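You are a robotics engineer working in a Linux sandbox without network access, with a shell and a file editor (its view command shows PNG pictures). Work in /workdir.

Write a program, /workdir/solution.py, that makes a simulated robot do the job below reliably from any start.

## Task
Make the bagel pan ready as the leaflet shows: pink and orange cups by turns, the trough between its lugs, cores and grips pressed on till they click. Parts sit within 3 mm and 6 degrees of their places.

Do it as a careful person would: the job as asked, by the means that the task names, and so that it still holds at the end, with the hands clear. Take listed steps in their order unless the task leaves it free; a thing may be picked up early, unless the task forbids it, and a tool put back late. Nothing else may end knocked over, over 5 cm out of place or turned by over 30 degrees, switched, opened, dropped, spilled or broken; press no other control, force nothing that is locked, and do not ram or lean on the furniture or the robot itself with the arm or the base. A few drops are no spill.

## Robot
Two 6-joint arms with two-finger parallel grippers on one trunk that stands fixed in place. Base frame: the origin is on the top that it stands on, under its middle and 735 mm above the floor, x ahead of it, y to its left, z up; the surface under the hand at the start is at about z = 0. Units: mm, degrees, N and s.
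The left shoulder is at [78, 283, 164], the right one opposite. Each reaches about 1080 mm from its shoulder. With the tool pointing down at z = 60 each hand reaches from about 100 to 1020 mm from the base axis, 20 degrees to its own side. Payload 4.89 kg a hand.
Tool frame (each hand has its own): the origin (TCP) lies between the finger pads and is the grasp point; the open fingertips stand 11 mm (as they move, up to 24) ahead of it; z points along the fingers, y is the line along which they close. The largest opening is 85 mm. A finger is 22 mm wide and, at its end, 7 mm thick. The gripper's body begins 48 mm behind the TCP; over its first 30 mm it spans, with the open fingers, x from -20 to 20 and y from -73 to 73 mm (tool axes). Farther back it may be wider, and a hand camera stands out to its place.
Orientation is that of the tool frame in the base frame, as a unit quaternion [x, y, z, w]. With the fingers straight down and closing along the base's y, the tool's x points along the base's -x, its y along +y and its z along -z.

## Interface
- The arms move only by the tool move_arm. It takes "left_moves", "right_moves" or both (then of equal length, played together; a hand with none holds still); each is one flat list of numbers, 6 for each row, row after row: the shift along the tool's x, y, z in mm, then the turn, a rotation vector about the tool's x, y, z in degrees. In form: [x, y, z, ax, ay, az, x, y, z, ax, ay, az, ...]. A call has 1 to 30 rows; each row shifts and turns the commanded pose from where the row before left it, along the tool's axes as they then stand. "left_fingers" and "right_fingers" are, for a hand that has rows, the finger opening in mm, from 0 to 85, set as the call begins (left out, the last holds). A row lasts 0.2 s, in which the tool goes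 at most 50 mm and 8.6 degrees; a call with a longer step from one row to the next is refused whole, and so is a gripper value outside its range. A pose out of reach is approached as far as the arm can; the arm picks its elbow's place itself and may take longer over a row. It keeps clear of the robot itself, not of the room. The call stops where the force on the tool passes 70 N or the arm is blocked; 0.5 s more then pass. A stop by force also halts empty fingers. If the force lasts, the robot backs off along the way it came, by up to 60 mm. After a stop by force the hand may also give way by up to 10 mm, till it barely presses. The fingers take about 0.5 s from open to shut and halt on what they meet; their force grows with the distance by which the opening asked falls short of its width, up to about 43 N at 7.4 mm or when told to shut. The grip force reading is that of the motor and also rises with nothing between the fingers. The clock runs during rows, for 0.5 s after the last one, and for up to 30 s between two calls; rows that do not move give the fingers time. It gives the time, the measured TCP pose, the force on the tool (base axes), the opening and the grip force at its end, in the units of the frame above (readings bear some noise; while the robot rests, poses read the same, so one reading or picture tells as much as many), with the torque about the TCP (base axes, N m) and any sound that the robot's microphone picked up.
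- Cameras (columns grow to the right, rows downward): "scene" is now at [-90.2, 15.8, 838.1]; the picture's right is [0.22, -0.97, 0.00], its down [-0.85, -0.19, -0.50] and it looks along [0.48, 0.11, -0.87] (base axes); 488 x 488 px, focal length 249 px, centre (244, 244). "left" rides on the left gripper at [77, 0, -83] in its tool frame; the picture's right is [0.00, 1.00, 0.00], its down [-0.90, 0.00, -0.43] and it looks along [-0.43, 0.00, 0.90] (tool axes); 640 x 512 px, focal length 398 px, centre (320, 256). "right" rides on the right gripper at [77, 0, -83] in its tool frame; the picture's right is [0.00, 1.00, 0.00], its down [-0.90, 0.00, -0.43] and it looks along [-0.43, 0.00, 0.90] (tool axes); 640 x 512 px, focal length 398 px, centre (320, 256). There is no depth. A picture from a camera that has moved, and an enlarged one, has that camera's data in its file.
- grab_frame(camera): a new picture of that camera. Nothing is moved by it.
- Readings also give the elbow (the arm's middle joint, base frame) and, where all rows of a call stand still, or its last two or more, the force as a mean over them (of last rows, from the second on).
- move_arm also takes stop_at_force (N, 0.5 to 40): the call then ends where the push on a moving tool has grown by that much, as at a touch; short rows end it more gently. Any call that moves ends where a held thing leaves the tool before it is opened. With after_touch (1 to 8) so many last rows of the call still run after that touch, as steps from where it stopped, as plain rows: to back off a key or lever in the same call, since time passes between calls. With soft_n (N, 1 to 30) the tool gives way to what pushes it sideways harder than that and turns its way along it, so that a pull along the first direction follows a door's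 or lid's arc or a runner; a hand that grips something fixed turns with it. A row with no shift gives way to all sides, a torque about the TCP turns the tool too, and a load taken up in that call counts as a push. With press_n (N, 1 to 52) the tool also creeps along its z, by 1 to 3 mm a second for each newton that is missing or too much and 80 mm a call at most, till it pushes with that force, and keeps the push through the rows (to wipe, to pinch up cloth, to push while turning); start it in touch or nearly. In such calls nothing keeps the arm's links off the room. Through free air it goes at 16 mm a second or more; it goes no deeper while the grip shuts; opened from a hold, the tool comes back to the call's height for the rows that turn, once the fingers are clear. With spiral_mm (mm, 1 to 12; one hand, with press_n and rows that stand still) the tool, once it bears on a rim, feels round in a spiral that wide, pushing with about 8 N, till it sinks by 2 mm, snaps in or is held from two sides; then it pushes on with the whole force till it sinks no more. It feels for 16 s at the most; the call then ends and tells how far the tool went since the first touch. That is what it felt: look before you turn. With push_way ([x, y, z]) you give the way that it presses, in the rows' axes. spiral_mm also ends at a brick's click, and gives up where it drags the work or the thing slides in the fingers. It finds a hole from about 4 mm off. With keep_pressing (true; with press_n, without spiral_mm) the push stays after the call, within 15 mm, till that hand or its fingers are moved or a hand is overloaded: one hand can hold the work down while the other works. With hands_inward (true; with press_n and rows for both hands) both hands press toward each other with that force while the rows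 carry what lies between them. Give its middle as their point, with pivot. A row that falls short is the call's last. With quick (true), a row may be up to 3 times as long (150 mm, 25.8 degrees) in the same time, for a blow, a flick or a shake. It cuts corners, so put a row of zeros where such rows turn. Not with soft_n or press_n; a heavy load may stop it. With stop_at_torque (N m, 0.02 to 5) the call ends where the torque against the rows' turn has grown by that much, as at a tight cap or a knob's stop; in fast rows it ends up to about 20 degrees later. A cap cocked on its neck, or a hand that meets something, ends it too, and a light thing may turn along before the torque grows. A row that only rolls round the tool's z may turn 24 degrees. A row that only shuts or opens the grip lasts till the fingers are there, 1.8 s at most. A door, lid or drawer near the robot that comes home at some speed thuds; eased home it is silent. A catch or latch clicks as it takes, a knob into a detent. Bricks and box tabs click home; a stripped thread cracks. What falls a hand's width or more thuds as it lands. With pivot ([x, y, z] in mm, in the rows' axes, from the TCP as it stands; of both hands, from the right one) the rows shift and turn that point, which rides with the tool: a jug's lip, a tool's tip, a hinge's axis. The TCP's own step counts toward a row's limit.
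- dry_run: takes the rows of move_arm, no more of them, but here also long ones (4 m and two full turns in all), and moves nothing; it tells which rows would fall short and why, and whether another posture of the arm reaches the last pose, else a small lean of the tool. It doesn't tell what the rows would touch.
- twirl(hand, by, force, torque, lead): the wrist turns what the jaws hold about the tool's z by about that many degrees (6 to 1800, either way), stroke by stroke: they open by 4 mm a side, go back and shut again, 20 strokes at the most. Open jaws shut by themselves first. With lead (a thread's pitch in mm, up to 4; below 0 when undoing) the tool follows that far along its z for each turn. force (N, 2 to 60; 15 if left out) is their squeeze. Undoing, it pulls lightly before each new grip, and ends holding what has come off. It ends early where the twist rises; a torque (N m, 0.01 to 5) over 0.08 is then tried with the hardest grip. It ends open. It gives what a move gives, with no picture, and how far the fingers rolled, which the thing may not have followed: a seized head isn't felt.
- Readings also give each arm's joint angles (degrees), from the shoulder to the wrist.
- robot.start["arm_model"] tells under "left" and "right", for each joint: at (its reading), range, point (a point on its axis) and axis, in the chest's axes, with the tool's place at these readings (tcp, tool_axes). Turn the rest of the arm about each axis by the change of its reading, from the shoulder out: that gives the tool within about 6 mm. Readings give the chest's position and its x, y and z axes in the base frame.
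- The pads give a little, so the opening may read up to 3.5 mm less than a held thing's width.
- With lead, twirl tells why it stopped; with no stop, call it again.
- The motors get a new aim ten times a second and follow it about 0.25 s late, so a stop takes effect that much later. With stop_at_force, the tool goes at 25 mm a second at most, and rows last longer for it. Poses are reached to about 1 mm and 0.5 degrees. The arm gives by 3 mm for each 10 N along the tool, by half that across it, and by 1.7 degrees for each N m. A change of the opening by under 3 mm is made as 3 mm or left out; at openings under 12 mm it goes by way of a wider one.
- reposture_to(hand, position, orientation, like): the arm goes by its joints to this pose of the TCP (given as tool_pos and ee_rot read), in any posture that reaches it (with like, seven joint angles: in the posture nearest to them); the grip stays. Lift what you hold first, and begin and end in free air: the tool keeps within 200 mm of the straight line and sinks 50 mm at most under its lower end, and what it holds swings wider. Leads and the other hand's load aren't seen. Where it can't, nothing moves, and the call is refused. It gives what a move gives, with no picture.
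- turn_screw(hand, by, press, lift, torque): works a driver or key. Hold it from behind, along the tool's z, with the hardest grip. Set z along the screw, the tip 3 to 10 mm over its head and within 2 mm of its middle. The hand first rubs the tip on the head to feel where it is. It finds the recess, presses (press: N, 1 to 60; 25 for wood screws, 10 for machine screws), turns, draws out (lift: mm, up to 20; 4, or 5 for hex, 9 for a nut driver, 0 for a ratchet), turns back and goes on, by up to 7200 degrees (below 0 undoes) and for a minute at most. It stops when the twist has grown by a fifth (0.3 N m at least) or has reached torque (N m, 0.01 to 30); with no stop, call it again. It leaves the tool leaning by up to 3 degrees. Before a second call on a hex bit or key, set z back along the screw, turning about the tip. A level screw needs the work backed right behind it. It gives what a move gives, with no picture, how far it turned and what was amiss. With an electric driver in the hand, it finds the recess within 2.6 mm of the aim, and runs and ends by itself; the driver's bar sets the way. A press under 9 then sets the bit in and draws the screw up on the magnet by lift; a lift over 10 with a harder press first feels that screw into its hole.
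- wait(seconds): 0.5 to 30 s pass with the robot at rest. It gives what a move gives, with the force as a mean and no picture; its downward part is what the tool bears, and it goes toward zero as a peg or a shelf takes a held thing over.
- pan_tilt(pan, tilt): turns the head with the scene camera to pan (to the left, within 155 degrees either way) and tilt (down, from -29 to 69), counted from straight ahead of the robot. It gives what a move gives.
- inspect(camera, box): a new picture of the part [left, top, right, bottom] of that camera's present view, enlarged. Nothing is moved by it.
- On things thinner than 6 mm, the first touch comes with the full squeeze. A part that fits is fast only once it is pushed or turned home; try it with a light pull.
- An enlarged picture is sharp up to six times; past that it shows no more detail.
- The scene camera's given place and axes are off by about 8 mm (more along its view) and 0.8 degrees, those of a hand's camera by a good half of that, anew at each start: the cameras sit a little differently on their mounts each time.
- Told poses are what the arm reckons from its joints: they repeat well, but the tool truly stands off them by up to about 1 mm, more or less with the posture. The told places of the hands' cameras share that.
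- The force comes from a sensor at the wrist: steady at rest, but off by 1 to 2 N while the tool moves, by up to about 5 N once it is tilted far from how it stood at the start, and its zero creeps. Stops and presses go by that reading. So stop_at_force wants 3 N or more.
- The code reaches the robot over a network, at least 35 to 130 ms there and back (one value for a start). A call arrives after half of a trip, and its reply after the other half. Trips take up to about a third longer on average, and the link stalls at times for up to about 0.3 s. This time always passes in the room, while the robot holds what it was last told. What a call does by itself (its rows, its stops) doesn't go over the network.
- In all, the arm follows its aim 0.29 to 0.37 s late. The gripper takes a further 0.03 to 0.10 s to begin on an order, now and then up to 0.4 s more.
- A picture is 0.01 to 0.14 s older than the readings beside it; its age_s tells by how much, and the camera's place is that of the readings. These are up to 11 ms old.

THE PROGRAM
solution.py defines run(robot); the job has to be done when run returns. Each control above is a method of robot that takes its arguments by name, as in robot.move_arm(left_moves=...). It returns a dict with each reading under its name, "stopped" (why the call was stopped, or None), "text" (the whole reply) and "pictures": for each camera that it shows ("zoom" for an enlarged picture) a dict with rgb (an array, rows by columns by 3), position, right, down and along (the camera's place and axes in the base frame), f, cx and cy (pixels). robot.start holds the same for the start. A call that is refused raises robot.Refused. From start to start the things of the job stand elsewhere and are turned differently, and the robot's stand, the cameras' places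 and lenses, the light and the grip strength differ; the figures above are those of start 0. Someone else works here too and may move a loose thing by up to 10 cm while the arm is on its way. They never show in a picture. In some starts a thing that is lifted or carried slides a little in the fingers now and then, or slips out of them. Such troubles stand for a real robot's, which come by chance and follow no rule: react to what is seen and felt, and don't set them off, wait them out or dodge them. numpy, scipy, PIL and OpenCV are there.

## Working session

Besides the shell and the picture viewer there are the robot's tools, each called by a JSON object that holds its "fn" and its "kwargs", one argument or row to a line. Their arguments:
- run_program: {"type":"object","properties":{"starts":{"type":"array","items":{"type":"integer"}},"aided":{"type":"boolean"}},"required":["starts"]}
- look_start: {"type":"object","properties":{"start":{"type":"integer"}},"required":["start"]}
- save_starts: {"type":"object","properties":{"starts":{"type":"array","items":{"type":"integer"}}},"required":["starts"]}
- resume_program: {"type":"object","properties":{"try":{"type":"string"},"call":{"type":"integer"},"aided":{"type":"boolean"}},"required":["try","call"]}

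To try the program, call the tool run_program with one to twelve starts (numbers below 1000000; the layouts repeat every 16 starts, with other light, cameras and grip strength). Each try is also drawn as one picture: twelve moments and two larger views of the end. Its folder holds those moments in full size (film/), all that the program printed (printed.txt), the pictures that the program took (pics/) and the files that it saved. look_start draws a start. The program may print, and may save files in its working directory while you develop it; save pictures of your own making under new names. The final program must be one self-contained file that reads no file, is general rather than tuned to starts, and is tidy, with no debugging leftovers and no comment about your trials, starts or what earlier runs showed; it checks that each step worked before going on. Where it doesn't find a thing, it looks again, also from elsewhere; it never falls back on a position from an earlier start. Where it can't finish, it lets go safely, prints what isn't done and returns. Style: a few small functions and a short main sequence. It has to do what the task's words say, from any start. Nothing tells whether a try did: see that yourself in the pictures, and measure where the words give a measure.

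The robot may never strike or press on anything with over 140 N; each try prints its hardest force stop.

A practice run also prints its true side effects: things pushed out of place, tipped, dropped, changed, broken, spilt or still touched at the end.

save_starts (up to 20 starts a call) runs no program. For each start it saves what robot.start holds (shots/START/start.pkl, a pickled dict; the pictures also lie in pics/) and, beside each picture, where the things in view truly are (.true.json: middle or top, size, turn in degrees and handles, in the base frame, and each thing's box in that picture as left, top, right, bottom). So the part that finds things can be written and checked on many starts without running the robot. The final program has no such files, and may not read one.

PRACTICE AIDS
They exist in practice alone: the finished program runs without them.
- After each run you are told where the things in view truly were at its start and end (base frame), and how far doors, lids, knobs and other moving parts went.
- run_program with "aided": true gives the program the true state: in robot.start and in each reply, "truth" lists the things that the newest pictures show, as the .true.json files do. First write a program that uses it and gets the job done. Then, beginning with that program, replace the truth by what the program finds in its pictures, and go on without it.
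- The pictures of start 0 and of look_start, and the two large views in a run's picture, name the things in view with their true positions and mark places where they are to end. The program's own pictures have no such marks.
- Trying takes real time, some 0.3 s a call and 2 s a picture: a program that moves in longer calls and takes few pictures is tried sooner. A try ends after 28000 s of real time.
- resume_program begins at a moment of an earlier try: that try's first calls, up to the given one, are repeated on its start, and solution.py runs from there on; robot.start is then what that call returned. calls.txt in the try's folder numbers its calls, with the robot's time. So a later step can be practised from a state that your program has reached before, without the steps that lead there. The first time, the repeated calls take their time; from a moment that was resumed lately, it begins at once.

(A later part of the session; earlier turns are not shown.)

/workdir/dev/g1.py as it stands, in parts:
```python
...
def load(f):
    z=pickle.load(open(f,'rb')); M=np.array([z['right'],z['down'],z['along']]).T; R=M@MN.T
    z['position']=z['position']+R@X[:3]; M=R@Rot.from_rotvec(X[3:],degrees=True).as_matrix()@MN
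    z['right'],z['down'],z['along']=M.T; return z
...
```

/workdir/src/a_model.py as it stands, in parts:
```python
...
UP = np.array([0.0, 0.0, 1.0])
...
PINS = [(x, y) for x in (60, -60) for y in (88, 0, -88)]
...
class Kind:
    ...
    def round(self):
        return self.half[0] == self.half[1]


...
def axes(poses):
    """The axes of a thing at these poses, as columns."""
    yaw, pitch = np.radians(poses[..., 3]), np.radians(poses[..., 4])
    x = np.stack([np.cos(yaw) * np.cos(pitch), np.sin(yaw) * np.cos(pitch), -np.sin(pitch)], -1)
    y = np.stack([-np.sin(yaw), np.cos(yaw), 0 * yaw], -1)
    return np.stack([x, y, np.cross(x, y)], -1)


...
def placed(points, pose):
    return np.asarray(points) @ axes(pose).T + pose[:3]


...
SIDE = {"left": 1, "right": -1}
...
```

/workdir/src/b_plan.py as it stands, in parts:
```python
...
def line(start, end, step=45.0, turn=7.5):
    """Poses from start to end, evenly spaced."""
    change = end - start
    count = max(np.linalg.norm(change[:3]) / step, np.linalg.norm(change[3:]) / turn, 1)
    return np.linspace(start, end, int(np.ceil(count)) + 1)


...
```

```bash
cd /workdir && cat dev/ba.py dev/g1.py | head -250; ls runs/012_start16 | head -60; python -c "
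import pickle,numpy as np
d=pickle.load(open('runs/012_start16/p007.pkl','rb'))
for k,v in d.items():
    print(k, v if k not in('screens',) else v.shape)
"
```

```text
exec(open('dev/base.py').read())
import glob
from scipy.optimize import least_squares
r='runs/004_start0'
Z=[pickle.load(open(f,'rb')) for f in sorted(glob.glob(r+'/v??z.pkl'))]
al=np.array([-np.sin(np.radians(25.5)),0,np.cos(np.radians(25.5))])
MN=np.array([[0,1,0],[-al[2],0,al[0]],al]).T
pins=np.array([[x,y,20.] for x in(-90,0,90) for y in (-60,60)])@rz(-89).T+[328,120,0]
obs=[]
for k,z in enumerate(Z):
    g=z['rgb'].astype(float).mean(2)
    for j,P in enumerate(pins):
        u,v=proj(z,P)
        if not(30<u<610 and 30<v<482): continue
        u0,v0=int(u)-28,int(v)-28
        w=g[v0:v0+56,u0:u0+56]; w=cv2.resize(w,None,fx=4,fy=4,interpolation=cv2.INTER_CUBIC)
        sm=cv2.GaussianBlur(w,(0,0),8); iy,ix=np.unravel_index(sm.argmax(),sm.shape)
        th=(w[iy,ix]+np.median(w))/2
        n,l,st,c=cv2.connectedComponentsWithStats((w>th).astype(np.uint8))
        i=l[iy,ix]; d=(P-z['position']); dist=np.linalg.norm(d); dep=d@z['along']
        area=st[i,4]/16*(dep/z['f'])**2*(dep/dist)/(abs(d[2])/dist)
        if i and 9<area<16 and w[iy,ix]-np.median(w)>50: obs.append((k,j,u0+(c[i,0]+.5)/4,v0+(c[i,1]+.5)/4,area))
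obs=np.array(obs); print(len(obs),np.sqrt(np.median(obs[:,4])/np.pi)*2)
def cam(z,x,usetool):
    M=np.array([z['right'],z['down'],z['along']]).T; R=M@MN.T
    t=z['pose'][0] if usetool else z['position']-R@CAM
    return t+R@(CAM+x[:3]), R@Rot.from_rotvec(x[3:6],degrees=True).as_matrix()@MN
def res(x,usetool,nf):
    out=[]
    for k,j,u,v,a in obs:
        z=Z[int(k)]; c,M=cam(z,x,usetool); d=M.T@(x[10:].reshape(6,3)[int(j)]-c); n=d[:2]/d[2]
        ex=x[6:10]*nf
        n=n*(1+ex[0]+ex[1]*(n@n))
        out+=[z['cx']+ex[2]+z['f']*n[0]-u,z['cy']+ex[3]+z['f']*n[1]-v]
    return np.array(out)
if __name__=='__main__':
  for ut in (0,1):
    for nf in ([0,0,0,0],[1,0,0,0],[1,1,0,0],[1,1,1,1]):
        s=least_squares(res,np.r_[np.zeros(10),pins.ravel()],args=(ut,np.array(nf)),loss='soft_l1',f_scale=.3)
        print(ut,nf,'rms',np.sqrt(np.mean(s.fun**2)).round(3),np.round(s.x[:10],3))
        Q=s.x[10:].reshape(6,3); c=Q.mean(0); d=Q[4:].mean(0)-Q[:2].mean(0); yaw=np.degrees(np.arctan2(d[1],d[0]))
        print('   ',c.round(2),round(yaw,2),np.round((Q-c)@rz(yaw),2).tolist())
    for k in range(13): print(k,np.round(s.fun.reshape(-1,2)[obs[:,0]==k],1).tolist())
exec(open('dev/base.py').read())
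al=np.array([-np.sin(np.radians(25.5)),0,np.cos(np.radians(25.5))])
MN=np.array([[0,1,0],[-al[2],0,al[0]],al]).T
X=np.array([1.091,0.1,-0.094,0.123,0.355,-0.181])
def load(f):
    z=pickle.load(open(f,'rb')); M=np.array([z['right'],z['down'],z['along']]).T; R=M@MN.T
    z['position']=z['position']+R@X[:3]; M=R@Rot.from_rotvec(X[3:],degrees=True).as_matrix()@MN
    z['right'],z['down'],z['along']=M.T; return z
def ray(z,u,v):
    d=z['along']+z['right']*(u-z['cx'])/z['f']+z['down']*(v-z['cy'])/z['f']; return z['position'],d/np.linalg.norm(d)
def at(z,u,v,h):
    p,d=ray(z,u,v); return p+d*(h-p[2])/d[2]
C=np.array([328.51,119.78,-.4]); RP=rz(-89.46)
def pan(P): return np.round((P-C)@RP,2)
if __name__=='__main__':
    r='runs/003_start0/'
    z=load(r+'a_tab.pkl')
    for h in(39.6,): print('tab',[pan(at(z,u,v,h)) for u,v in[(244,281),(262,281),(252,124.5),(252,438)]])
    z=load(r+'a_tab.pkl'); print('edge',[pan(at(z,351,60,h)) for h in (4,6,8,10,12)])
    z=load(r+'d_tab.pkl'); print('edge',[pan(at(z,100,255,h)) for h in (4,6,8,10,12)])
    z=load(r+'b_lugs.pkl')
    for h in(8,9,10): print('lug',h,[pan(at(z,u,v,h)) for u,v in[(207,330),(232,330),(220,406),(314,214),(432,214),(370,225),(370,453)]])
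    print('lugfoot',[pan(at(z,u,v,3.6)) for u,v in[(370,180),(370,406),(218,231)]])
    z=load(r+'b_pin.pkl'); print('pin',[pan(at(z,u,v,23.6)) for u,v in[(300,338),(335,338)]],[pan(at(z,u,v,3.6)) for u,v in[(322,272),(368,272)]])
    z=load(r+'f_cup.pkl')
calls.txt
film
film.png
log.txt
p007.pkl
p007.png
p010.pkl
p010.png
p013.pkl
p013.png
p016.pkl
p016.png
p019.pkl
p019.png
p022.pkl
p022.png
p025.pkl
p025.png
p028.pkl
p028.png
p033.pkl
p033.png
p036.pkl
p036.png
p039.pkl
p039.png
p042.pkl
p042.png
p045.pkl
p045.png
p048.pkl
p048.png
p051.pkl
p051.png
p054.pkl
p054.png
pics
printed.txt
solution.py
shot {'position': array([249.6, 230.6, 468.3]), 'right': array([ 3.5e-03,  1.0e+00, -3.0e-04]), 'down': array([ 0.814 , -0.0027,  0.5809]), 'along': array([ 0.5809, -0.0022, -0.814 ]), 'f': 397.7, 'cx': 320.0, 'cy': 256.0, 'age_s': 0.105}
hand left
measured (array([339.7, 230.1, 400.2]), array([[-9.84506297e-01,  1.99247620e-03,  1.75337906e-01],
       [ 1.99247620e-03,  9.99998000e-01, -1.76042074e-04],
       [-1.75337906e-01,  1.76042074e-04, -9.84508297e-01]]))
mount [   0.12792  -33.71238 -107.859      0.         0.         0.     ]
screens (144, 4)
truth [{'name': 'bagel pan', 'centre': [328.0, 120.0, 20.0], 'size': [296.0, 208.0, 40.0], 'yaw': -89.0, 'tilt': 0, 'foot_top_z': [0.0, 40.0]}, {'name': 'pink ring cup', 'centre': [205.0, 333.0, 12.0], 'size': [63.0, 61.0, 24.0], 'yaw': -88.0, 'tilt': 0, 'foot_top_z': [0.0, 24.0]}, {'name': 'orange ring cup', 'centre': [292.0, 346.0, 12.0], 'size': [63.0, 61.0, 24.0], 'yaw': 108.0, 'tilt': 0, 'foot_top_z': [0.0, 24.0]}, {'name': 'pink ring cup', 'centre': [383.0, 471.0, 12.0], 'size': [63.0, 61.0, 24.0], 'yaw': -90.0, 'tilt': 0, 'foot_top_z': [0.0, 24.0]}, {'name': 'orange ring cup', 'centre': [302.0, 466.0, 12.0], 'size': [63.0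, 61.0, 24.0], 'yaw': 92.0, 'tilt': 0, 'foot_top_z': [0.0, 24.0]}, {'name': 'pink ring cup', 'centre': [424.0, 325.0, 12.0], 'size': [63.0, 61.0, 24.0], 'yaw': -93.0, 'tilt': 0, 'foot_top_z': [0.0, 24.0]}, {'name': 'orange ring cup', 'centre': [558.0, 445.0, 12.0], 'size': [63.0, 61.0, 24.0], 'yaw': -92.0, 'tilt': 0, 'foot_top_z': [0.0, 24.0]}, {'name': 'steam trough', 'centre': [406.0, -175.0, 12.0], 'size': [120.0, 28.0, 24.0], 'yaw': -80.0, 'tilt': 0, 'foot_top_z': [0.0, 24.0]}, {'name': 'centre core', 'centre': [304.0, -105.0, 17.0], 'size': [19.0, 19.0, 34.0], 'yaw': -119.0, 'tilt': 0, 'foot_top_z': [0.0, 34.0]}, {'name': 'centre core', 'centre': [212.0, -107.0, 10.0], 'size': [19.0, 19.0, 34.0], 'yaw': 176.0, 'tilt': 90, 'foot_top_z': [0.0, 19.0]}, {'name': 'centre core', 'centre': [183.0, -250.0, 17.0], 'size': [19.0, 19.0, 34.0], 'yaw': -112.0, 'tilt': 0, 'foot_top_z': [0.0, 34.0]}, {'name': 'centre core', 'centre': [469.0, 1.0, 17.0], 'size': [19.0, 19.0, 34.0], 'yaw': -114.0, 'tilt': 0, 'foot_top_z': [0.0, 34.0]}, {'name': 'centre core', 'centre': [345.0, -126.0, 17.0], 'size': [19.0, 19.0, 34.0], 'yaw': -87.0, 'tilt': 0, 'foot_top_z': [0.0, 34.0]}, {'name': 'handle grip', 'centre': [565.0, -137.0, 13.0], 'size': [18.0, 62.0, 26.0], 'yaw': -69.0, 'tilt': 0, 'foot_top_z': [0.0, 26.0]}, {'name': 'handle grip', 'centre': [575.0, -196.0, 13.0], 'size': [18.0, 62.0, 26.0], 'yaw': -99.0, 'tilt': 0, 'foot_top_z': [0.0, 26.0]}, {'name': 'leaflet', 'centre': [622.0, 121.0, 133.0], 'size': [420.0, 193.0, 265.0], 'yaw': -95.0, 'tilt': 0, 'foot_top_z': [0.0, 265.0]}]
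poses {'left': array([ 3.39910000e+02,  2.30030000e+02,  4.00060000e+02, -3.42499813e-02,
       -1.00294990e+01]), 'right': array([ 3.7009000e+02, -3.7003000e+02,  3.0015000e+02, -1.0658141e-14,
        0.0000000e+00])}
opening 85.3
pan [328. 120.   0.   1.   0.]
leaflet [622. 121.   0.  -5.   0.]
things []
```

```bash
cd /workdir && cat dev/layouts.py dev/t_plan.py mont.py; cat dev/m1.py | head -80
```

```text
import pickle
def layout(s): return pickle.load(open('/workdir/dev/layouts.pkl','rb'))[s%16]
NAMES={'pink ring cup':PINK,'orange ring cup':ORANGE,'steam trough':TROUGH,'centre core':CORE,'handle grip':GRIP}
def scene_of(things):
    sc=Scene()
    for t in things:
        c=t['centre']
        if t['name']=='bagel pan': sc.pan=np.array([c[0],c[1],0,wrap(t['yaw']+90,180),0.])
        elif t['name']=='leaflet': sc.leaflet=np.array([c[0],c[1],0,wrap(t['yaw']+90,180),0.])
        else:
            k=NAMES[t['name']]; p=round(t['tilt']/90)*90
            sc.things.append(Thing(k,np.array([*c,t['yaw']+(90 if k is TROUGH else 0),p],float)))
    if sc.leaflet is None: sc.leaflet=np.array([620.,sc.pan[1],0,0,0])
    return sc
import sys,time
for f in ('src/a_model.py','src/b_plan.py','dev/layouts.py'): exec(open(f).read())
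def above(m): return raised(m.grasp.pose,CARRY), raised(m.release,CARRY-(m.seat[2] if m.seat else 0))
def simulate(sc,verbose=True):
    cur={h:PARKED[h] for h in SIDE}; out=[]; ok=True
    for kind in KINDS:
        n=0
        while sc.loose(kind) and n<14:
            n+=1; t0=time.time(); seats=sc.open_seats(kind); seats=sorted(seats,key=lambda s:-sc.seat_pose(kind,s)[0])[:1]
            best=None
            def workable(m):
                a,b=above(m); h=m.grasp.hand
                r1=next(routes(sc,h,cur[h],a,hand_balls(wide(m.grasp.width))),None)
                r2=r1 and next(routes(sc,h,a,b,m.grasp.balls()),None)
                m.r=(len(r1 or []),len(r2 or [])); return bool(r2)
            things=sorted(sc.loose(kind),key=lambda t:(t.pose[4],-np.hypot(t.pose[0]-60,abs(t.pose[1])-420)))
            for t in things:
                best=next((m for m in direct_transfers(sc,t,seats)[:6] if workable(m)),None)
                if best: break
            tag=''
            if not best:
                for t in things:
                    best=next((m for m in shifts(sc,t,seats) if workable(m)),None); tag='SHIFT'
                    if best: break
            if not best: print('  FAIL',kind.name,[t.pose for t in things],seats); ok=False; break
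            g=best.grasp
            if verbose and (best.cost>45 or tag or max(best.r)>1): print(f'  {kind.name:10s} {g.hand:5s} {np.round(g.thing.pose)} pick {np.round(g.pose[3:])} w{g.width} -> {np.round(best.target[:2])} {np.round(best.release[3:])} cost {g.cost:.0f}/{best.cost:.0f} r{best.r} {tag} {time.time()-t0:.1f}s')
            g.thing.pose=best.target; g.thing.seat=best.seat; cur[g.hand]=above(best)[1]; cur[OTHER[g.hand]]=PARKED[OTHER[g.hand]]
    return ok
if __name__=='__main__':
    np.set_printoptions(suppress=True)
    for s in map(int,sys.argv[1:]):
        t0=time.time(); print('start',s); simulate(scene_of(layout(s))); print('  time',round(time.time()-t0,1))
import sys
from PIL import Image, ImageDraw
out=sys.argv[1]; n=int(sys.argv[2]); fs=sys.argv[3:]
sc=1
if fs[0].startswith('s='): sc=float(fs[0][2:]); fs=fs[1:]
ims=[Image.open(f).convert('RGB') for f in fs]
ims=[i.resize((int(i.width*sc),int(i.height*sc)),Image.LANCZOS) for i in ims]
w=max(i.width for i in ims); h=max(i.height for i in ims)
W=Image.new('RGB',(w*n,h*((len(ims)+n-1)//n)))
d=ImageDraw.Draw(W)
for k,i in enumerate(ims):
    W.paste(i,((k%n)*w,(k//n)*h)); d.text(((k%n)*w+3,(k//n)*h+3),fs[k].split('/')[-1],fill=(255,255,0))
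W.save(out)
exec(open('dev/base.py').read())
r='runs/005_start1/'
outs=[]
for n in ['h0z','h4z','h1z','h2z']:
    z=pickle.load(open(r+n+'.pkl','rb')); print(z['f'])
    # rectify onto plane y=-200, 3 px/mm
    xs=np.arange(-130,110,.4); zs=np.arange(-180,35,.4)
    X,Zt=np.meshgrid(xs,zs)
    P=np.stack([350+X,-200+0*X,150-Zt],-1)
    uv=proj(z,P).astype(np.float32)-.5
    im=cv2.remap(z['rgb'],uv[...,0],uv[...,1],cv2.INTER_CUBIC)
    im=(255*(im/255.)**.6).astype(np.uint8)
    for x in range(-120,110,20):
        u=int((x+130)/.4); cv2.line(im,(u,0),(u,999),(0,255,0),1); cv2.putText(im,str(x),(u+2,10),0,.4,(255,255,0))
    for x in range(-180,35,20):
        u=int((x+180)/.4); cv2.line(im,(0,u),(999,u),(0,255,0),1); cv2.putText(im,str(x),(2,u-2),0,.4,(255,255,0))
    outs.append(im)
Image.fromarray(np.vstack([np.hstack(outs[:2]),np.hstack(outs[2:])])).save('pics/m.png')
# top-down scene views
outs=[]
for s in range(16):
    d=pickle.load(open(f'shots/{s}/start.pkl','rb')); z=d['pictures']['scene']
    print(s,z['f'],d['pictures']['left']['f'],d['pictures']['right']['f'],z['position'],d['pictures']['left']['position']-d['left_tool_pos'],d['pictures']['right']['position']-d['right_tool_pos'],d['arm_model']['left']['point'][0],d['arm_model']['right']['point'][0])
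    X,Y=np.meshgrid(np.arange(950,-350,-4.),np.arange(950,-950,-4.),indexing='ij')
    uv=proj(z,np.stack([X,Y,0*X],-1)).astype(np.float32)-.5
    im=cv2.remap(z['rgb'],uv[...,0],uv[...,1],cv2.INTER_CUBIC)
    for x in range(-200,950,200):
        u=int((950-x)/4); cv2.line(im,(0,u),(999,u),(0,255,0),1); cv2.putText(im,str(x),(2,u-2),0,.4,(255,255,0))
    for x in range(-800,950,200):
        u=int((950-x)/4); cv2.line(im,(u,0),(u,999),(0,255,0),1); cv2.putText(im,str(x),(u+2,10),0,.4,(255,255,0))
    outs.append(im)
Image.fromarray(np.vstack([np.hstack(outs[i:i+4]) for i in range(0,16,4)])).save('pics/m2.png')
```

```bash
cd /workdir && python mont.py pics/a.png 4 s=0.75 runs/012_start20/p0{07,10,13,16,19,22,25,28,33,36,39,42}.png && python mont.py pics/b.png 4 s=0.75 runs/012_start27/p0{07,10,13,16,33,36,39,42,45,48,51,54}.png
```

```text
(no output)
```

View /workdir/pics/a.png

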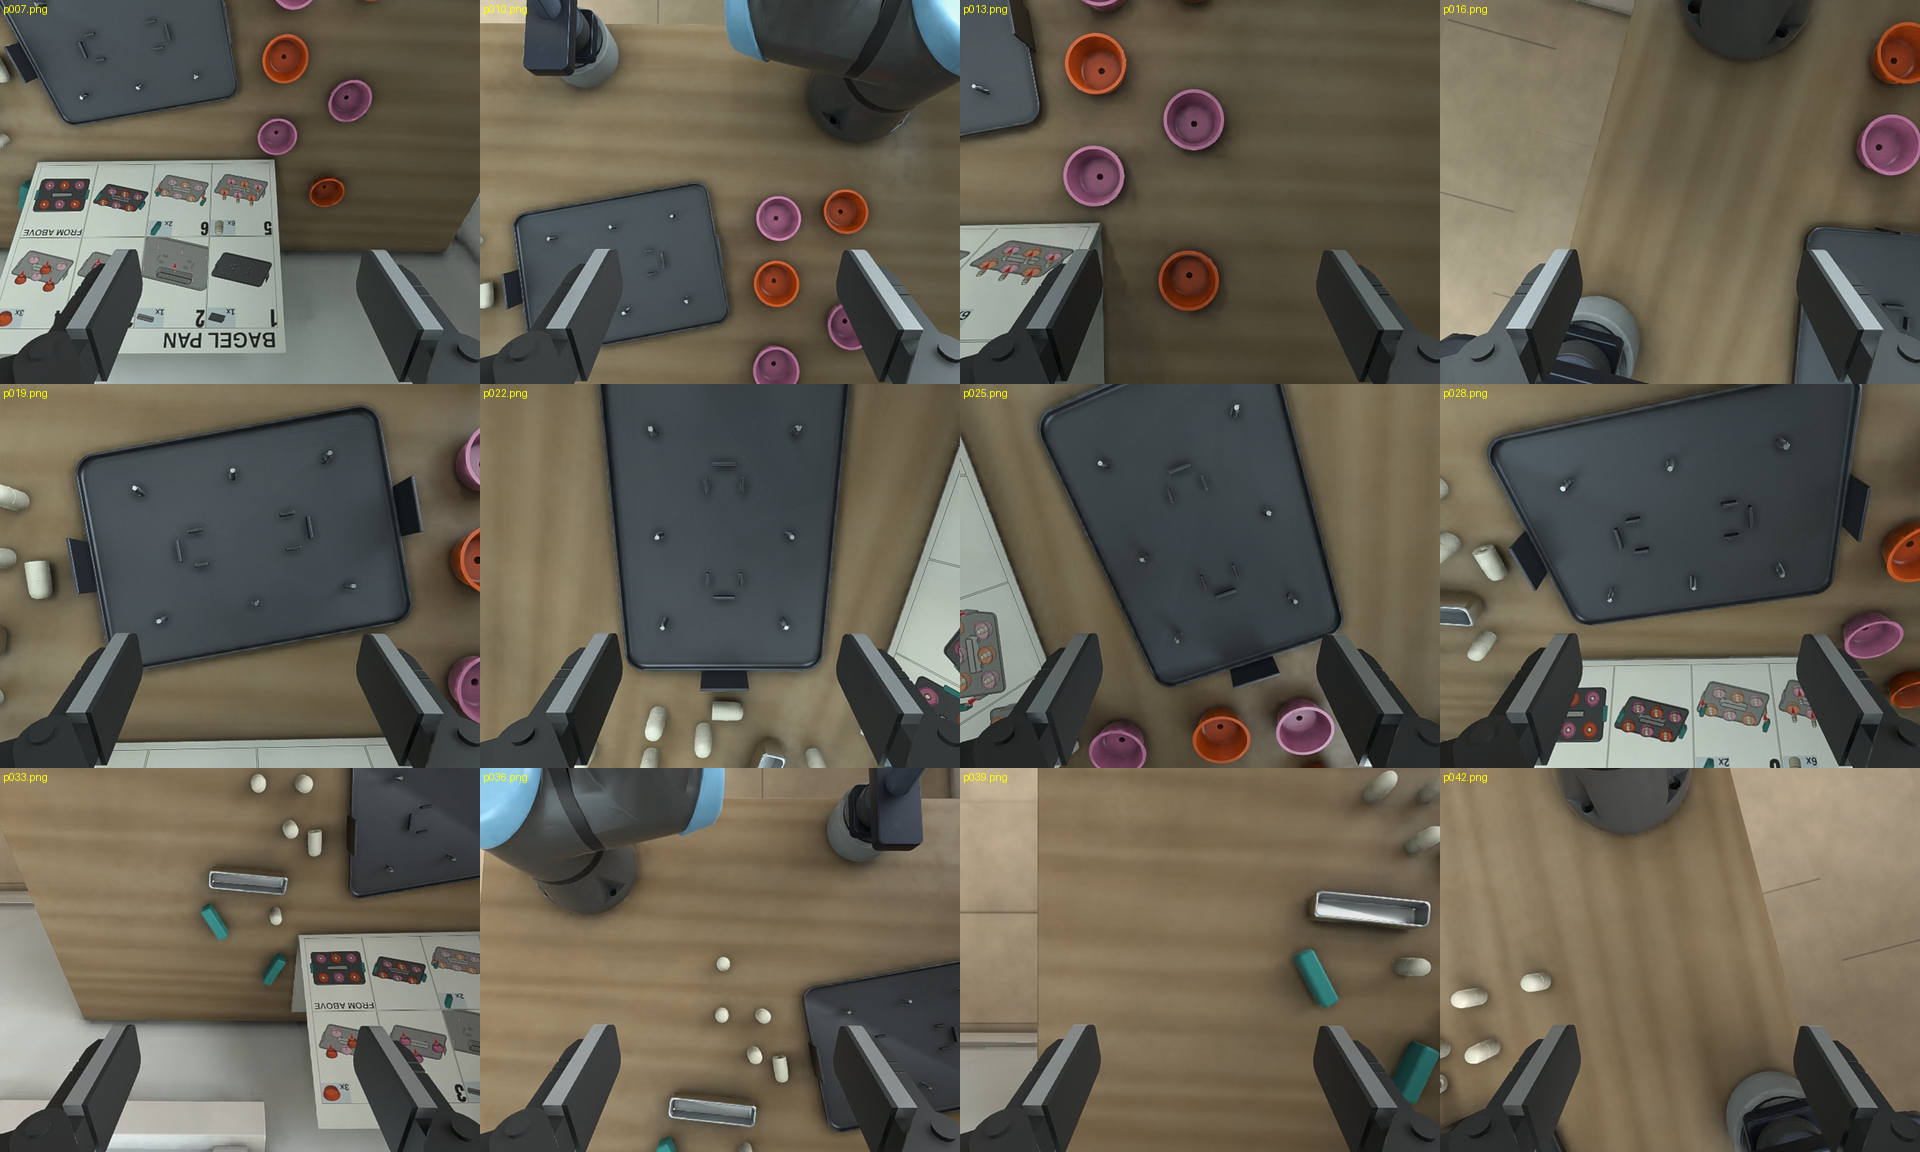

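View /workdir/pics/b.png

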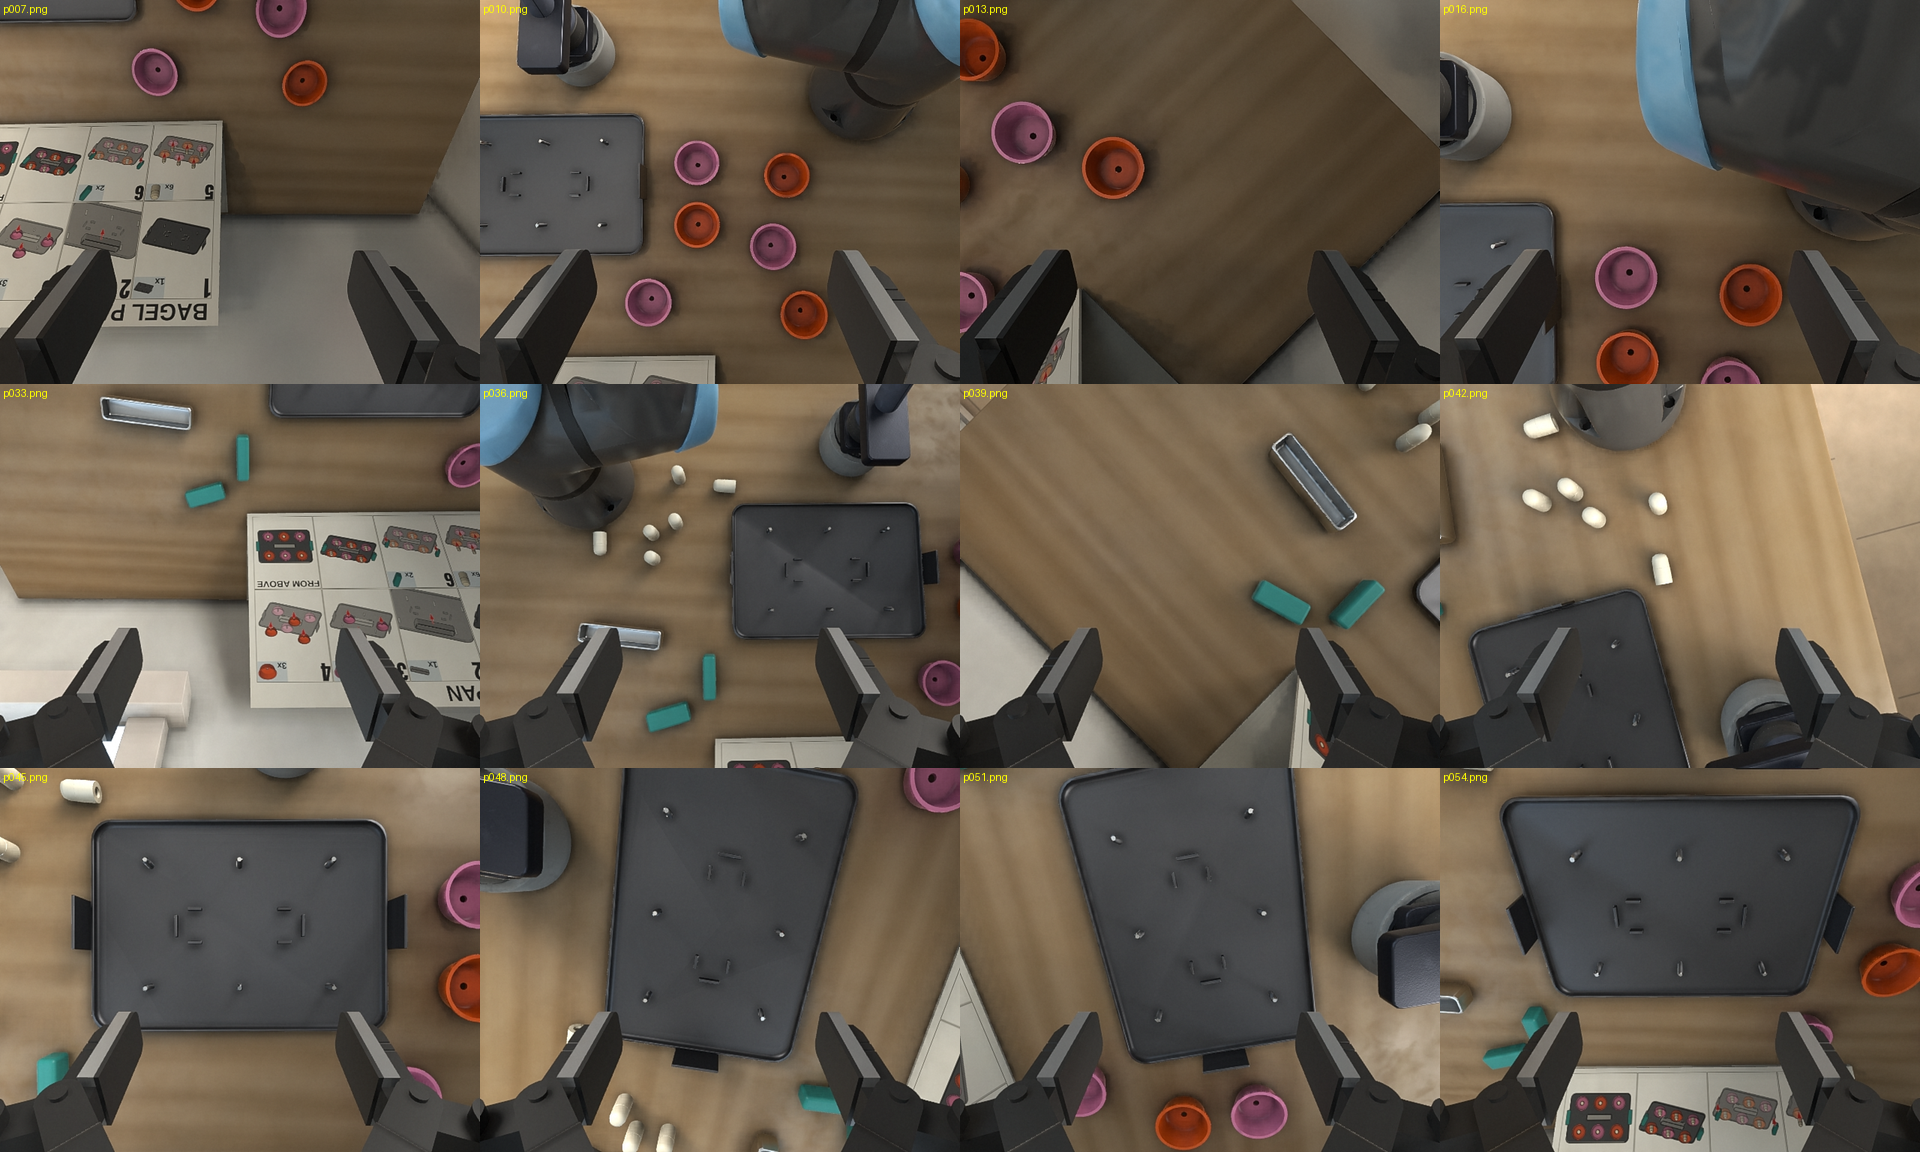

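```bash
cd /workdir && cat > dev/v0.py <<'EOF'
import pickle, glob, sys, time
from PIL import Image
exec(open('/workdir/src/a_model.py').read())
np.set_printoptions(suppress=True, precision=2, linewidth=200)
RUNS=sorted(glob.glob('/workdir/runs/01[123]_start*'),key=lambda r:int(r.split('start')[1]))
RUNS=[r for r in RUNS if len(glob.glob(r+'/p0*.pkl'))>=16]
class P0:
    def __init__(s,f):
        d=pickle.load(open(f,'rb')); s.d=d; s.f=f
        s.rgb=np.array(Image.open(f[:-3]+'png').convert('RGB')).astype(np.float32)
        sh=d['shot']; s.basis=Rotation.from_matrix(np.array([sh['right'],sh['down'],sh['along']]).T).as_matrix(); s.tool=d['measured'][0]; s.fo=sh['f']; s.c=np.array([sh['cx'],sh['cy']])
        s.set(d['mount'])
    def set(s,m):
        s.eye=s.tool+s.basis@m[:3]; s.R=s.basis@Rotation.from_rotvec(m[3:6],degrees=True).as_matrix(); s.k=1+(m[6] if len(m)>6 else 0)
    def proj(s,P):
        d=(np.asarray(P)-s.eye)@s.R; return s.c+s.k*s.fo*d[...,:2]/d[...,2:]
    def ray(s,uv):
        n=(np.asarray(uv)-s.c)/s.fo/s.k; return np.concatenate([n,np.ones((*n.shape[:-1],1))],-1)@s.R.T
    def at(s,uv,z):
        r=s.ray(uv); return s.eye+r*(z-s.eye[2])/r[...,2:]
    def sample(s,img,uv): return map_coordinates(img,[uv[...,1]-.5,uv[...,0]-.5],order=1,mode='nearest')
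def pics(r): return [P0(f) for f in sorted(glob.glob(r+'/p0*.pkl'))]
EOF
cat > dev/v1.py <<'EOF'
exec(open('/workdir/dev/v0.py').read())
# pin BA per run and hand
def findpin(p,P,reach):
    g=p.rgb.mean(2); st=.25; n=int((reach+6)/st); a=np.arange(-n,n+1)*st
    X,Y=np.meshgrid(a,a,indexing='ij'); W=P+np.stack([X,Y,0*X],-1); uv=p.proj(W)
    if uv.min()<0 or uv[...,0].max()>640 or uv[...,1].max()>512: return None
    im=p.sample(g,uv).astype(np.float32)
    k=np.arange(-16,17)*st; r=np.hypot(*np.meshgrid(k,k)); disc=(r<1.9).astype(np.float32)
    nc=cv2.matchTemplate(im,cv2.GaussianBlur(disc,(0,0),1.5),cv2.TM_CCOEFF_NORMED)
    con=cv2.matchTemplate(im,disc/disc.sum()-(1-disc)/(1-disc).sum(),cv2.TM_CCORR)
    i,j=np.unravel_index((nc*con.clip(0)).argmax(),nc.shape)
    w=(nc[max(i-3,0):i+4,max(j-3,0):j+4]-nc[i,j]*.93).clip(0); 
    ii,jj=np.mgrid[max(i-3,0):max(i-3,0)+w.shape[0],max(j-3,0):max(j-3,0)+w.shape[1]]
    q=P+[a[0]+((w*ii).sum()/w.sum()+16)*st,a[0]+((w*jj).sum()/w.sum()+16)*st,0]
    return p.proj(q),nc[i,j],con[i,j],im
out={}
if __name__=='__main__':
  allo=[]
  for r in RUNS:
    ps=pics(r)
    for hand in SIDE:
        v=[p for p in ps if p.d['hand']==hand][4:]
        pan=v[0].d['pan']; m0=v[0].d['mount']; x=np.r_[m0,pan[0],pan[1],0,pan[3]]
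        for reach in (7,2):
            obs=[]
            for k,p in enumerate(v):
                p.set(x[:6])
                for j,pin in enumerate(PINS):
                    o=findpin(p,placed([*pin,24],np.array([*x[6:10],0])),reach)
                    if o: obs.append((k,j,*o[0],o[1],o[2]))
            obs=np.array(obs); good=(obs[:,4]>.8)&(obs[:,5]>35)
            def res(x,obs):
                for p in v: p.set(x[:6])
                return np.concatenate([v[int(k)].proj(placed([*PINS[int(j)],24],np.array([*x[6:10],0])))-[a,b] for k,j,a,b,*_ in obs])
            s=least_squares(lambda x:np.r_[res(x,obs[good]),(x[:3]-m0[:3])*.05],x,loss='soft_l1',f_scale=.3); x=s.x
        e=res(x,obs).reshape(-1,2); allo.append(np.c_[obs[:,4:],np.linalg.norm(e,axis=1)])
        print(r[-7:],hand,good.sum(),len(obs),'rms',np.sqrt(np.mean(e[good]**2)).round(2),x[:6]-m0,x[6:]-pan[:4])
        out[r,hand]=x
  pickle.dump(out,open('dev/cal.pkl','wb'))
  a=np.vstack(allo)
  for lo,hi in ((0,.5),(.5,.6),(.6,.7),(.7,.75),(.75,.8),(.8,.85),(.85,.9),(.9,1)):
    m=(a[:,0]>=lo)&(a[:,0]<hi); print(lo,m.sum(),np.percentile(a[m,2],[50,90,100]) if m.any() else '',np.percentile(a[m,1],[10,50,90]) if m.any() else '')
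EOF
python dev/v1.py
```

```text
_start2 left 23 24 rms 0.35 [-0.61  0.9   2.29 -0.23  0.27  0.13] [-0.49  0.46 -0.12 -0.62]
_start2 right 21 24 rms 0.17 [ 0.88 -1.2   4.59  0.08 -0.63  0.9 ] [-0.13  0.2  -0.76 -1.16]
_start3 left 23 24 rms 0.18 [ 4.78 -0.8   7.87 -0.41  0.08  0.  ] [ 0.09  0.1   0.35 -0.21]
_start3 right 20 24 rms 0.26 [ 2.04  1.76  3.61 -0.49 -0.38  0.57] [-0.4  -0.48  0.68 -0.62]
start16 left 23 24 rms 0.2 [-3.76 -0.94  9.96 -0.27 -0.29 -0.33] [-0.4   0.5  -0.11 -0.15]
start16 right 21 24 rms 0.19 [-3.9   1.41 -6.45 -0.41  0.09  0.41] [-0.63  0.38 -0.11 -0.84]
start17 left 21 24 rms 0.21 [ 1.55  3.08  6.91  0.24 -0.26 -0.04] [ 0.6   0.33 -0.35 -0.61]
start17 right 22 24 rms 0.18 [  0.09  -0.15 -13.79   0.15   0.13  -0.79] [0.73 0.61 0.67 0.02]
start18 left 21 24 rms 0.24 [-0.76 -0.28  3.2   0.34  0.54 -0.96] [-0.14  0.76 -0.11  0.73]
start18 right 22 24 rms 0.19 [-0.74 -0.06  3.92 -0.59  0.12 -0.96] [0.73 0.37 0.71 0.63]
start19 left 23 24 rms 0.17 [  3.35   4.3  -11.4   -0.42  -0.17   0.32] [-0.48  0.77  0.5  -0.51]
start19 right 23 24 rms 0.26 [-3.97 -0.09 -5.3  -0.03  0.29 -0.84] [ 0.92  0.84 -0.15  1.28]
start20 left 23 24 rms 0.24 [-5.11 -1.42  2.39 -0.25  0.38 -0.83] [-0.15 -0.13 -0.51  1.02]
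start20 right 24 24 rms 0.15 [-0.67 -3.88  0.47  0.35 -0.58  0.27] [-0.07  0.02  0.36 -0.04]
start21 left 20 24 rms 0.22 [-2.47  0.4   4.48  0.54  0.07 -0.94] [-0.04  1.22 -0.31  1.16]
start21 right 17 24 rms 0.15 [1.98 1.17 1.28 0.13 0.05 0.04] [-0.07  0.79 -1.13  0.44]
start22 left 24 24 rms 0.18 [ 2.02  0.15 -6.24 -0.45  0.61 -0.42] [0.13 0.04 0.21 0.46]
start22 right 24 24 rms 0.25 [-0.37 -0.36  1.27  0.21  0.48  0.43] [ 0.42 -0.7  -1.05 -0.65]
start23 left 17 24 rms 0.27 [ 0.13  5.19  0.48 -0.02 -0.01 -0.37] [ 0.32  0.12 -0.38  0.08]
start23 right 20 24 rms 0.27 [ 2.02  0.01  4.74 -0.2   0.3  -1.21] [ 0.42 -0.25  0.07  1.41]
start24 left 22 24 rms 0.15 [-1.2  -0.24  4.01 -0.3  -0.2   0.17] [ 0.36 -0.47  0.16 -0.6 ]
start24 right 20 24 rms 0.24 [-0.01  0.15  0.9   0.21 -0.33 -0.31] [-0.24 -0.46  0.07 -0.32]
start25 left 24 24 rms 0.18 [ 0.06 -3.14 -3.86 -0.65 -0.01 -0.15] [ 0.38  0.04  0.32 -0.28]
start25 right 21 24 rms 0.23 [-2.15 -3.25  1.79  0.23 -0.26  0.66] [ 0.37 -0.31 -0.44 -0.55]
start26 left 19 24 rms 0.22 [ 1.08 -1.46  2.72 -0.14  0.44 -0.07] [ 0.04 -1.2  -0.24 -0.47]
start26 right 21 24 rms 0.22 [ -1.19   1.62 -10.49   0.22  -0.04   0.64] [ 0.12 -0.64 -0.26 -0.47]
start27 left 20 24 rms 0.19 [ 2.93 -0.01 10.92 -0.2  -0.19 -1.12] [-1.45  0.02 -0.73  1.53]
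start27 right 21 24 rms 0.19 [  0.03  -2.12 -13.5   -0.03   0.03  -0.49] [-0.69  0.65 -0.27  0.82]
start28 left 24 24 rms 0.19 [-0.98  2.39 -1.55  0.33 -0.01  0.03] [ 0.15 -0.12  0.32 -0.03]
start28 right 22 24 rms 0.24 [-0.12  1.4   5.56  0.02 -0.64 -0.02] [0.05 0.15 0.19 0.21]
start29 left 23 24 rms 0.21 [ 1.31 -1.41  1.13 -0.04  0.26  0.37] [-0.8  -0.65  0.04  0.62]
start29 right 22 24 rms 0.23 [  2.16   0.48 -10.23  -0.05   0.4   -0.15] [-0.04 -0.49  0.05  0.58]
start30 left 24 24 rms 0.15 [-3.44  0.42 -6.25  0.46  0.37 -0.44] [0.38 0.89 0.23 0.87]
start30 right 24 24 rms 0.24 [ 0.15 -2.89  1.68 -0.54 -0.58  1.26] [-0.13 -0.36 -0.85 -0.3 ]
start31 left 23 24 rms 0.16 [  1.84   2.02 -10.05  -0.03   0.65  -0.66] [ 0.2   0.02  0.12 -0.13]
start31 right 23 24 rms 0.18 [-1.08 -0.98 -3.7  -0.67 -0.03 -0.34] [-0.34  0.49 -0.42 -0.29]
0 0  
0.5 1 [1.33 1.33 1.33] [38.48 38.48 38.48]
0.6 6 [1.23 1.98 1.98] [36.35 41.4  45.79]
0.7 20 [0.82 1.95 2.15] [37.33 51.22 71.27]
0.75 47 [0.51 1.06 2.02] [39.   56.33 72.32]
0.8 71 [0.32 0.79 1.21] [42.93 58.95 83.86]
0.85 146 [0.28 0.52 3.57] [ 47.06  69.44 100.48]
0.9 573 [0.19 0.41 1.13] [ 64.34  99.87 134.83]
```

```bash
cd /workdir && cat > dev/v2.py <<'EOF'
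exec(open('/workdir/dev/v0.py').read())
cal=pickle.load(open('dev/cal.pkl','rb'))
rows=[]; prof={}
for r in RUNS:
    ps=pics(r)
    for hand in SIDE:
        x=cal[r,hand]; pan=np.array([*x[6:10],0])
        for p in [p for p in ps if p.d['hand']==hand][4:]:
            p.set(x[:6]); eye=(p.eye-pan[:3])@axes(pan)
            img=p.rgb@np.array([1,0,-1.]); lum=p.rgb.mean(2)
            for side,(n,half,ts) in enumerate([((1,0),104,np.arange(-120,121,8)),((-1,0),104,np.arange(-120,121,8)),((0,1),145,np.r_[-80:-39:5,40:81:5]),((0,-1),145,np.r_[-80:-39:5,40:81:5])]):
                n=np.array([*n,0.]); t=np.cross(UP,n); s=np.arange(-10,10.01,.25)
                L=n*(half+s[None,:,None])+t*ts[:,None,None]+UP*10
                uv=p.proj(placed(L,pan)); ok=((uv>3)&(uv<[637,335])).all((1,2))
                if ok.sum()<6: continue
                a=np.median(p.sample(img,uv[ok]),0); l=np.median(p.sample(lum,uv[ok]),0)
                g=gaussian_filter1d(a,2,order=1); k=g.argmax()
                if not 1<k<len(s)-2: continue
                e=s[k]+.25*.5*(g[k-1]-g[k+1])/(g[k-1]-2*g[k]+g[k+1])
                slope=(half-eye@n)/(eye[2]-10)
                rows.append((side,slope,e,g[k])); prof.setdefault(round(slope*4)/4,[]).append((a,l))
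rows=np.array(rows)
import matplotlib; matplotlib.use('Agg'); import matplotlib.pyplot as plt
f,ax=plt.subplots(1,3,figsize=(18,6))
for k in range(4): m=rows[:,0]==k; ax[0].plot(rows[m,1],rows[m,2],'.',label=str(k))
ax[0].legend(); ax[0].set_ylim(-4,4); ax[0].grid()
for k in sorted(prof):
    a=np.median(prof[k],0); ax[1].plot(s,a[0],label=f'{k} {len(prof[k])}'); ax[2].plot(s,a[1])
ax[1].legend(); ax[1].grid(); ax[2].grid(); plt.savefig('pics/a.png')
EOF
python dev/v2.py
```

```text
Traceback (most recent call last):
  File "/workdir/dev/v2.py", line 23, in <module>
    import matplotlib; matplotlib.use('Agg'); import matplotlib.pyplot as plt
    ^^^^^^^^^^^^^^^^^
ModuleNotFoundError: No module named 'matplotlib'
```

```bash
cd /workdir && cat > dev/plot.py <<'EOF'
def plot(series,W=640,H=520,lines=False,ylim=None):
    im=np.full((H,W,3),255,np.uint8); cols=[(220,0,0),(0,160,0),(0,0,255),(200,150,0),(0,170,170),(170,0,170),(0,0,0),(120,120,120),(255,120,120)]
    X=np.concatenate([s[0] for s in series]); Y=np.concatenate([s[1] for s in series]); x0,x1=X.min(),X.max(); y0,y1=ylim or (Y.min(),Y.max())
    f=lambda x,y:(int(40+(x-x0)/(x1-x0)*(W-50)),int(H-25-(y-y0)/(y1-y0)*(H-35)))
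    def ticks(a,b):
        st=10**np.floor(np.log10((b-a)/3)); st*= 1 if (b-a)/st<12 else 2 if (b-a)/st<24 else 5; return np.arange(np.ceil(a/st),np.floor(b/st)+1)*st
    for t in ticks(x0,x1): cv2.line(im,f(t,y0),f(t,y1),(220,220,220)); cv2.putText(im,f'{t:.3g}',(f(t,y0)[0]-8,H-8),0,.4,(0,0,0))
    for t in ticks(y0,y1): cv2.line(im,f(x0,t),f(x1,t),(220,220,220)); cv2.putText(im,f'{t:.3g}',(2,f(x0,t)[1]+4),0,.4,(0,0,0))
    for k,s in enumerate(series):
        c=cols[k%9]; P=np.array([f(x,y) for x,y in zip(s[0],s[1])])
        if lines: cv2.polylines(im,[P],False,c)
        else: [cv2.circle(im,tuple(map(int,p)),2,c,-1) for p in P]
        if len(s)>2: cv2.putText(im,str(s[2]),(50,20+14*k),0,.45,c)
    return im
EOF
python - <<'EOF'
s=open('/workdir/dev/v2.py').read()
s=s[:s.index('import matplotlib')]+'''exec(open('dev/plot.py').read())
A=plot([(rows[rows[:,0]==k,1],rows[rows[:,0]==k,2],k) for k in range(4)],ylim=(-4,4))
B=plot([(s,np.median(prof[k],0)[0],f'{k} {len(prof[k])}') for k in sorted(prof)],lines=True)
C=plot([(s,np.median(prof[k],0)[1],k) for k in sorted(prof)],lines=True)
Image.fromarray(np.hstack([A,B,C])).save('pics/a.png')
'''
open('/workdir/dev/v2.py','w').write(s)
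EOF
python dev/v2.py
```

```text
(no output)
```

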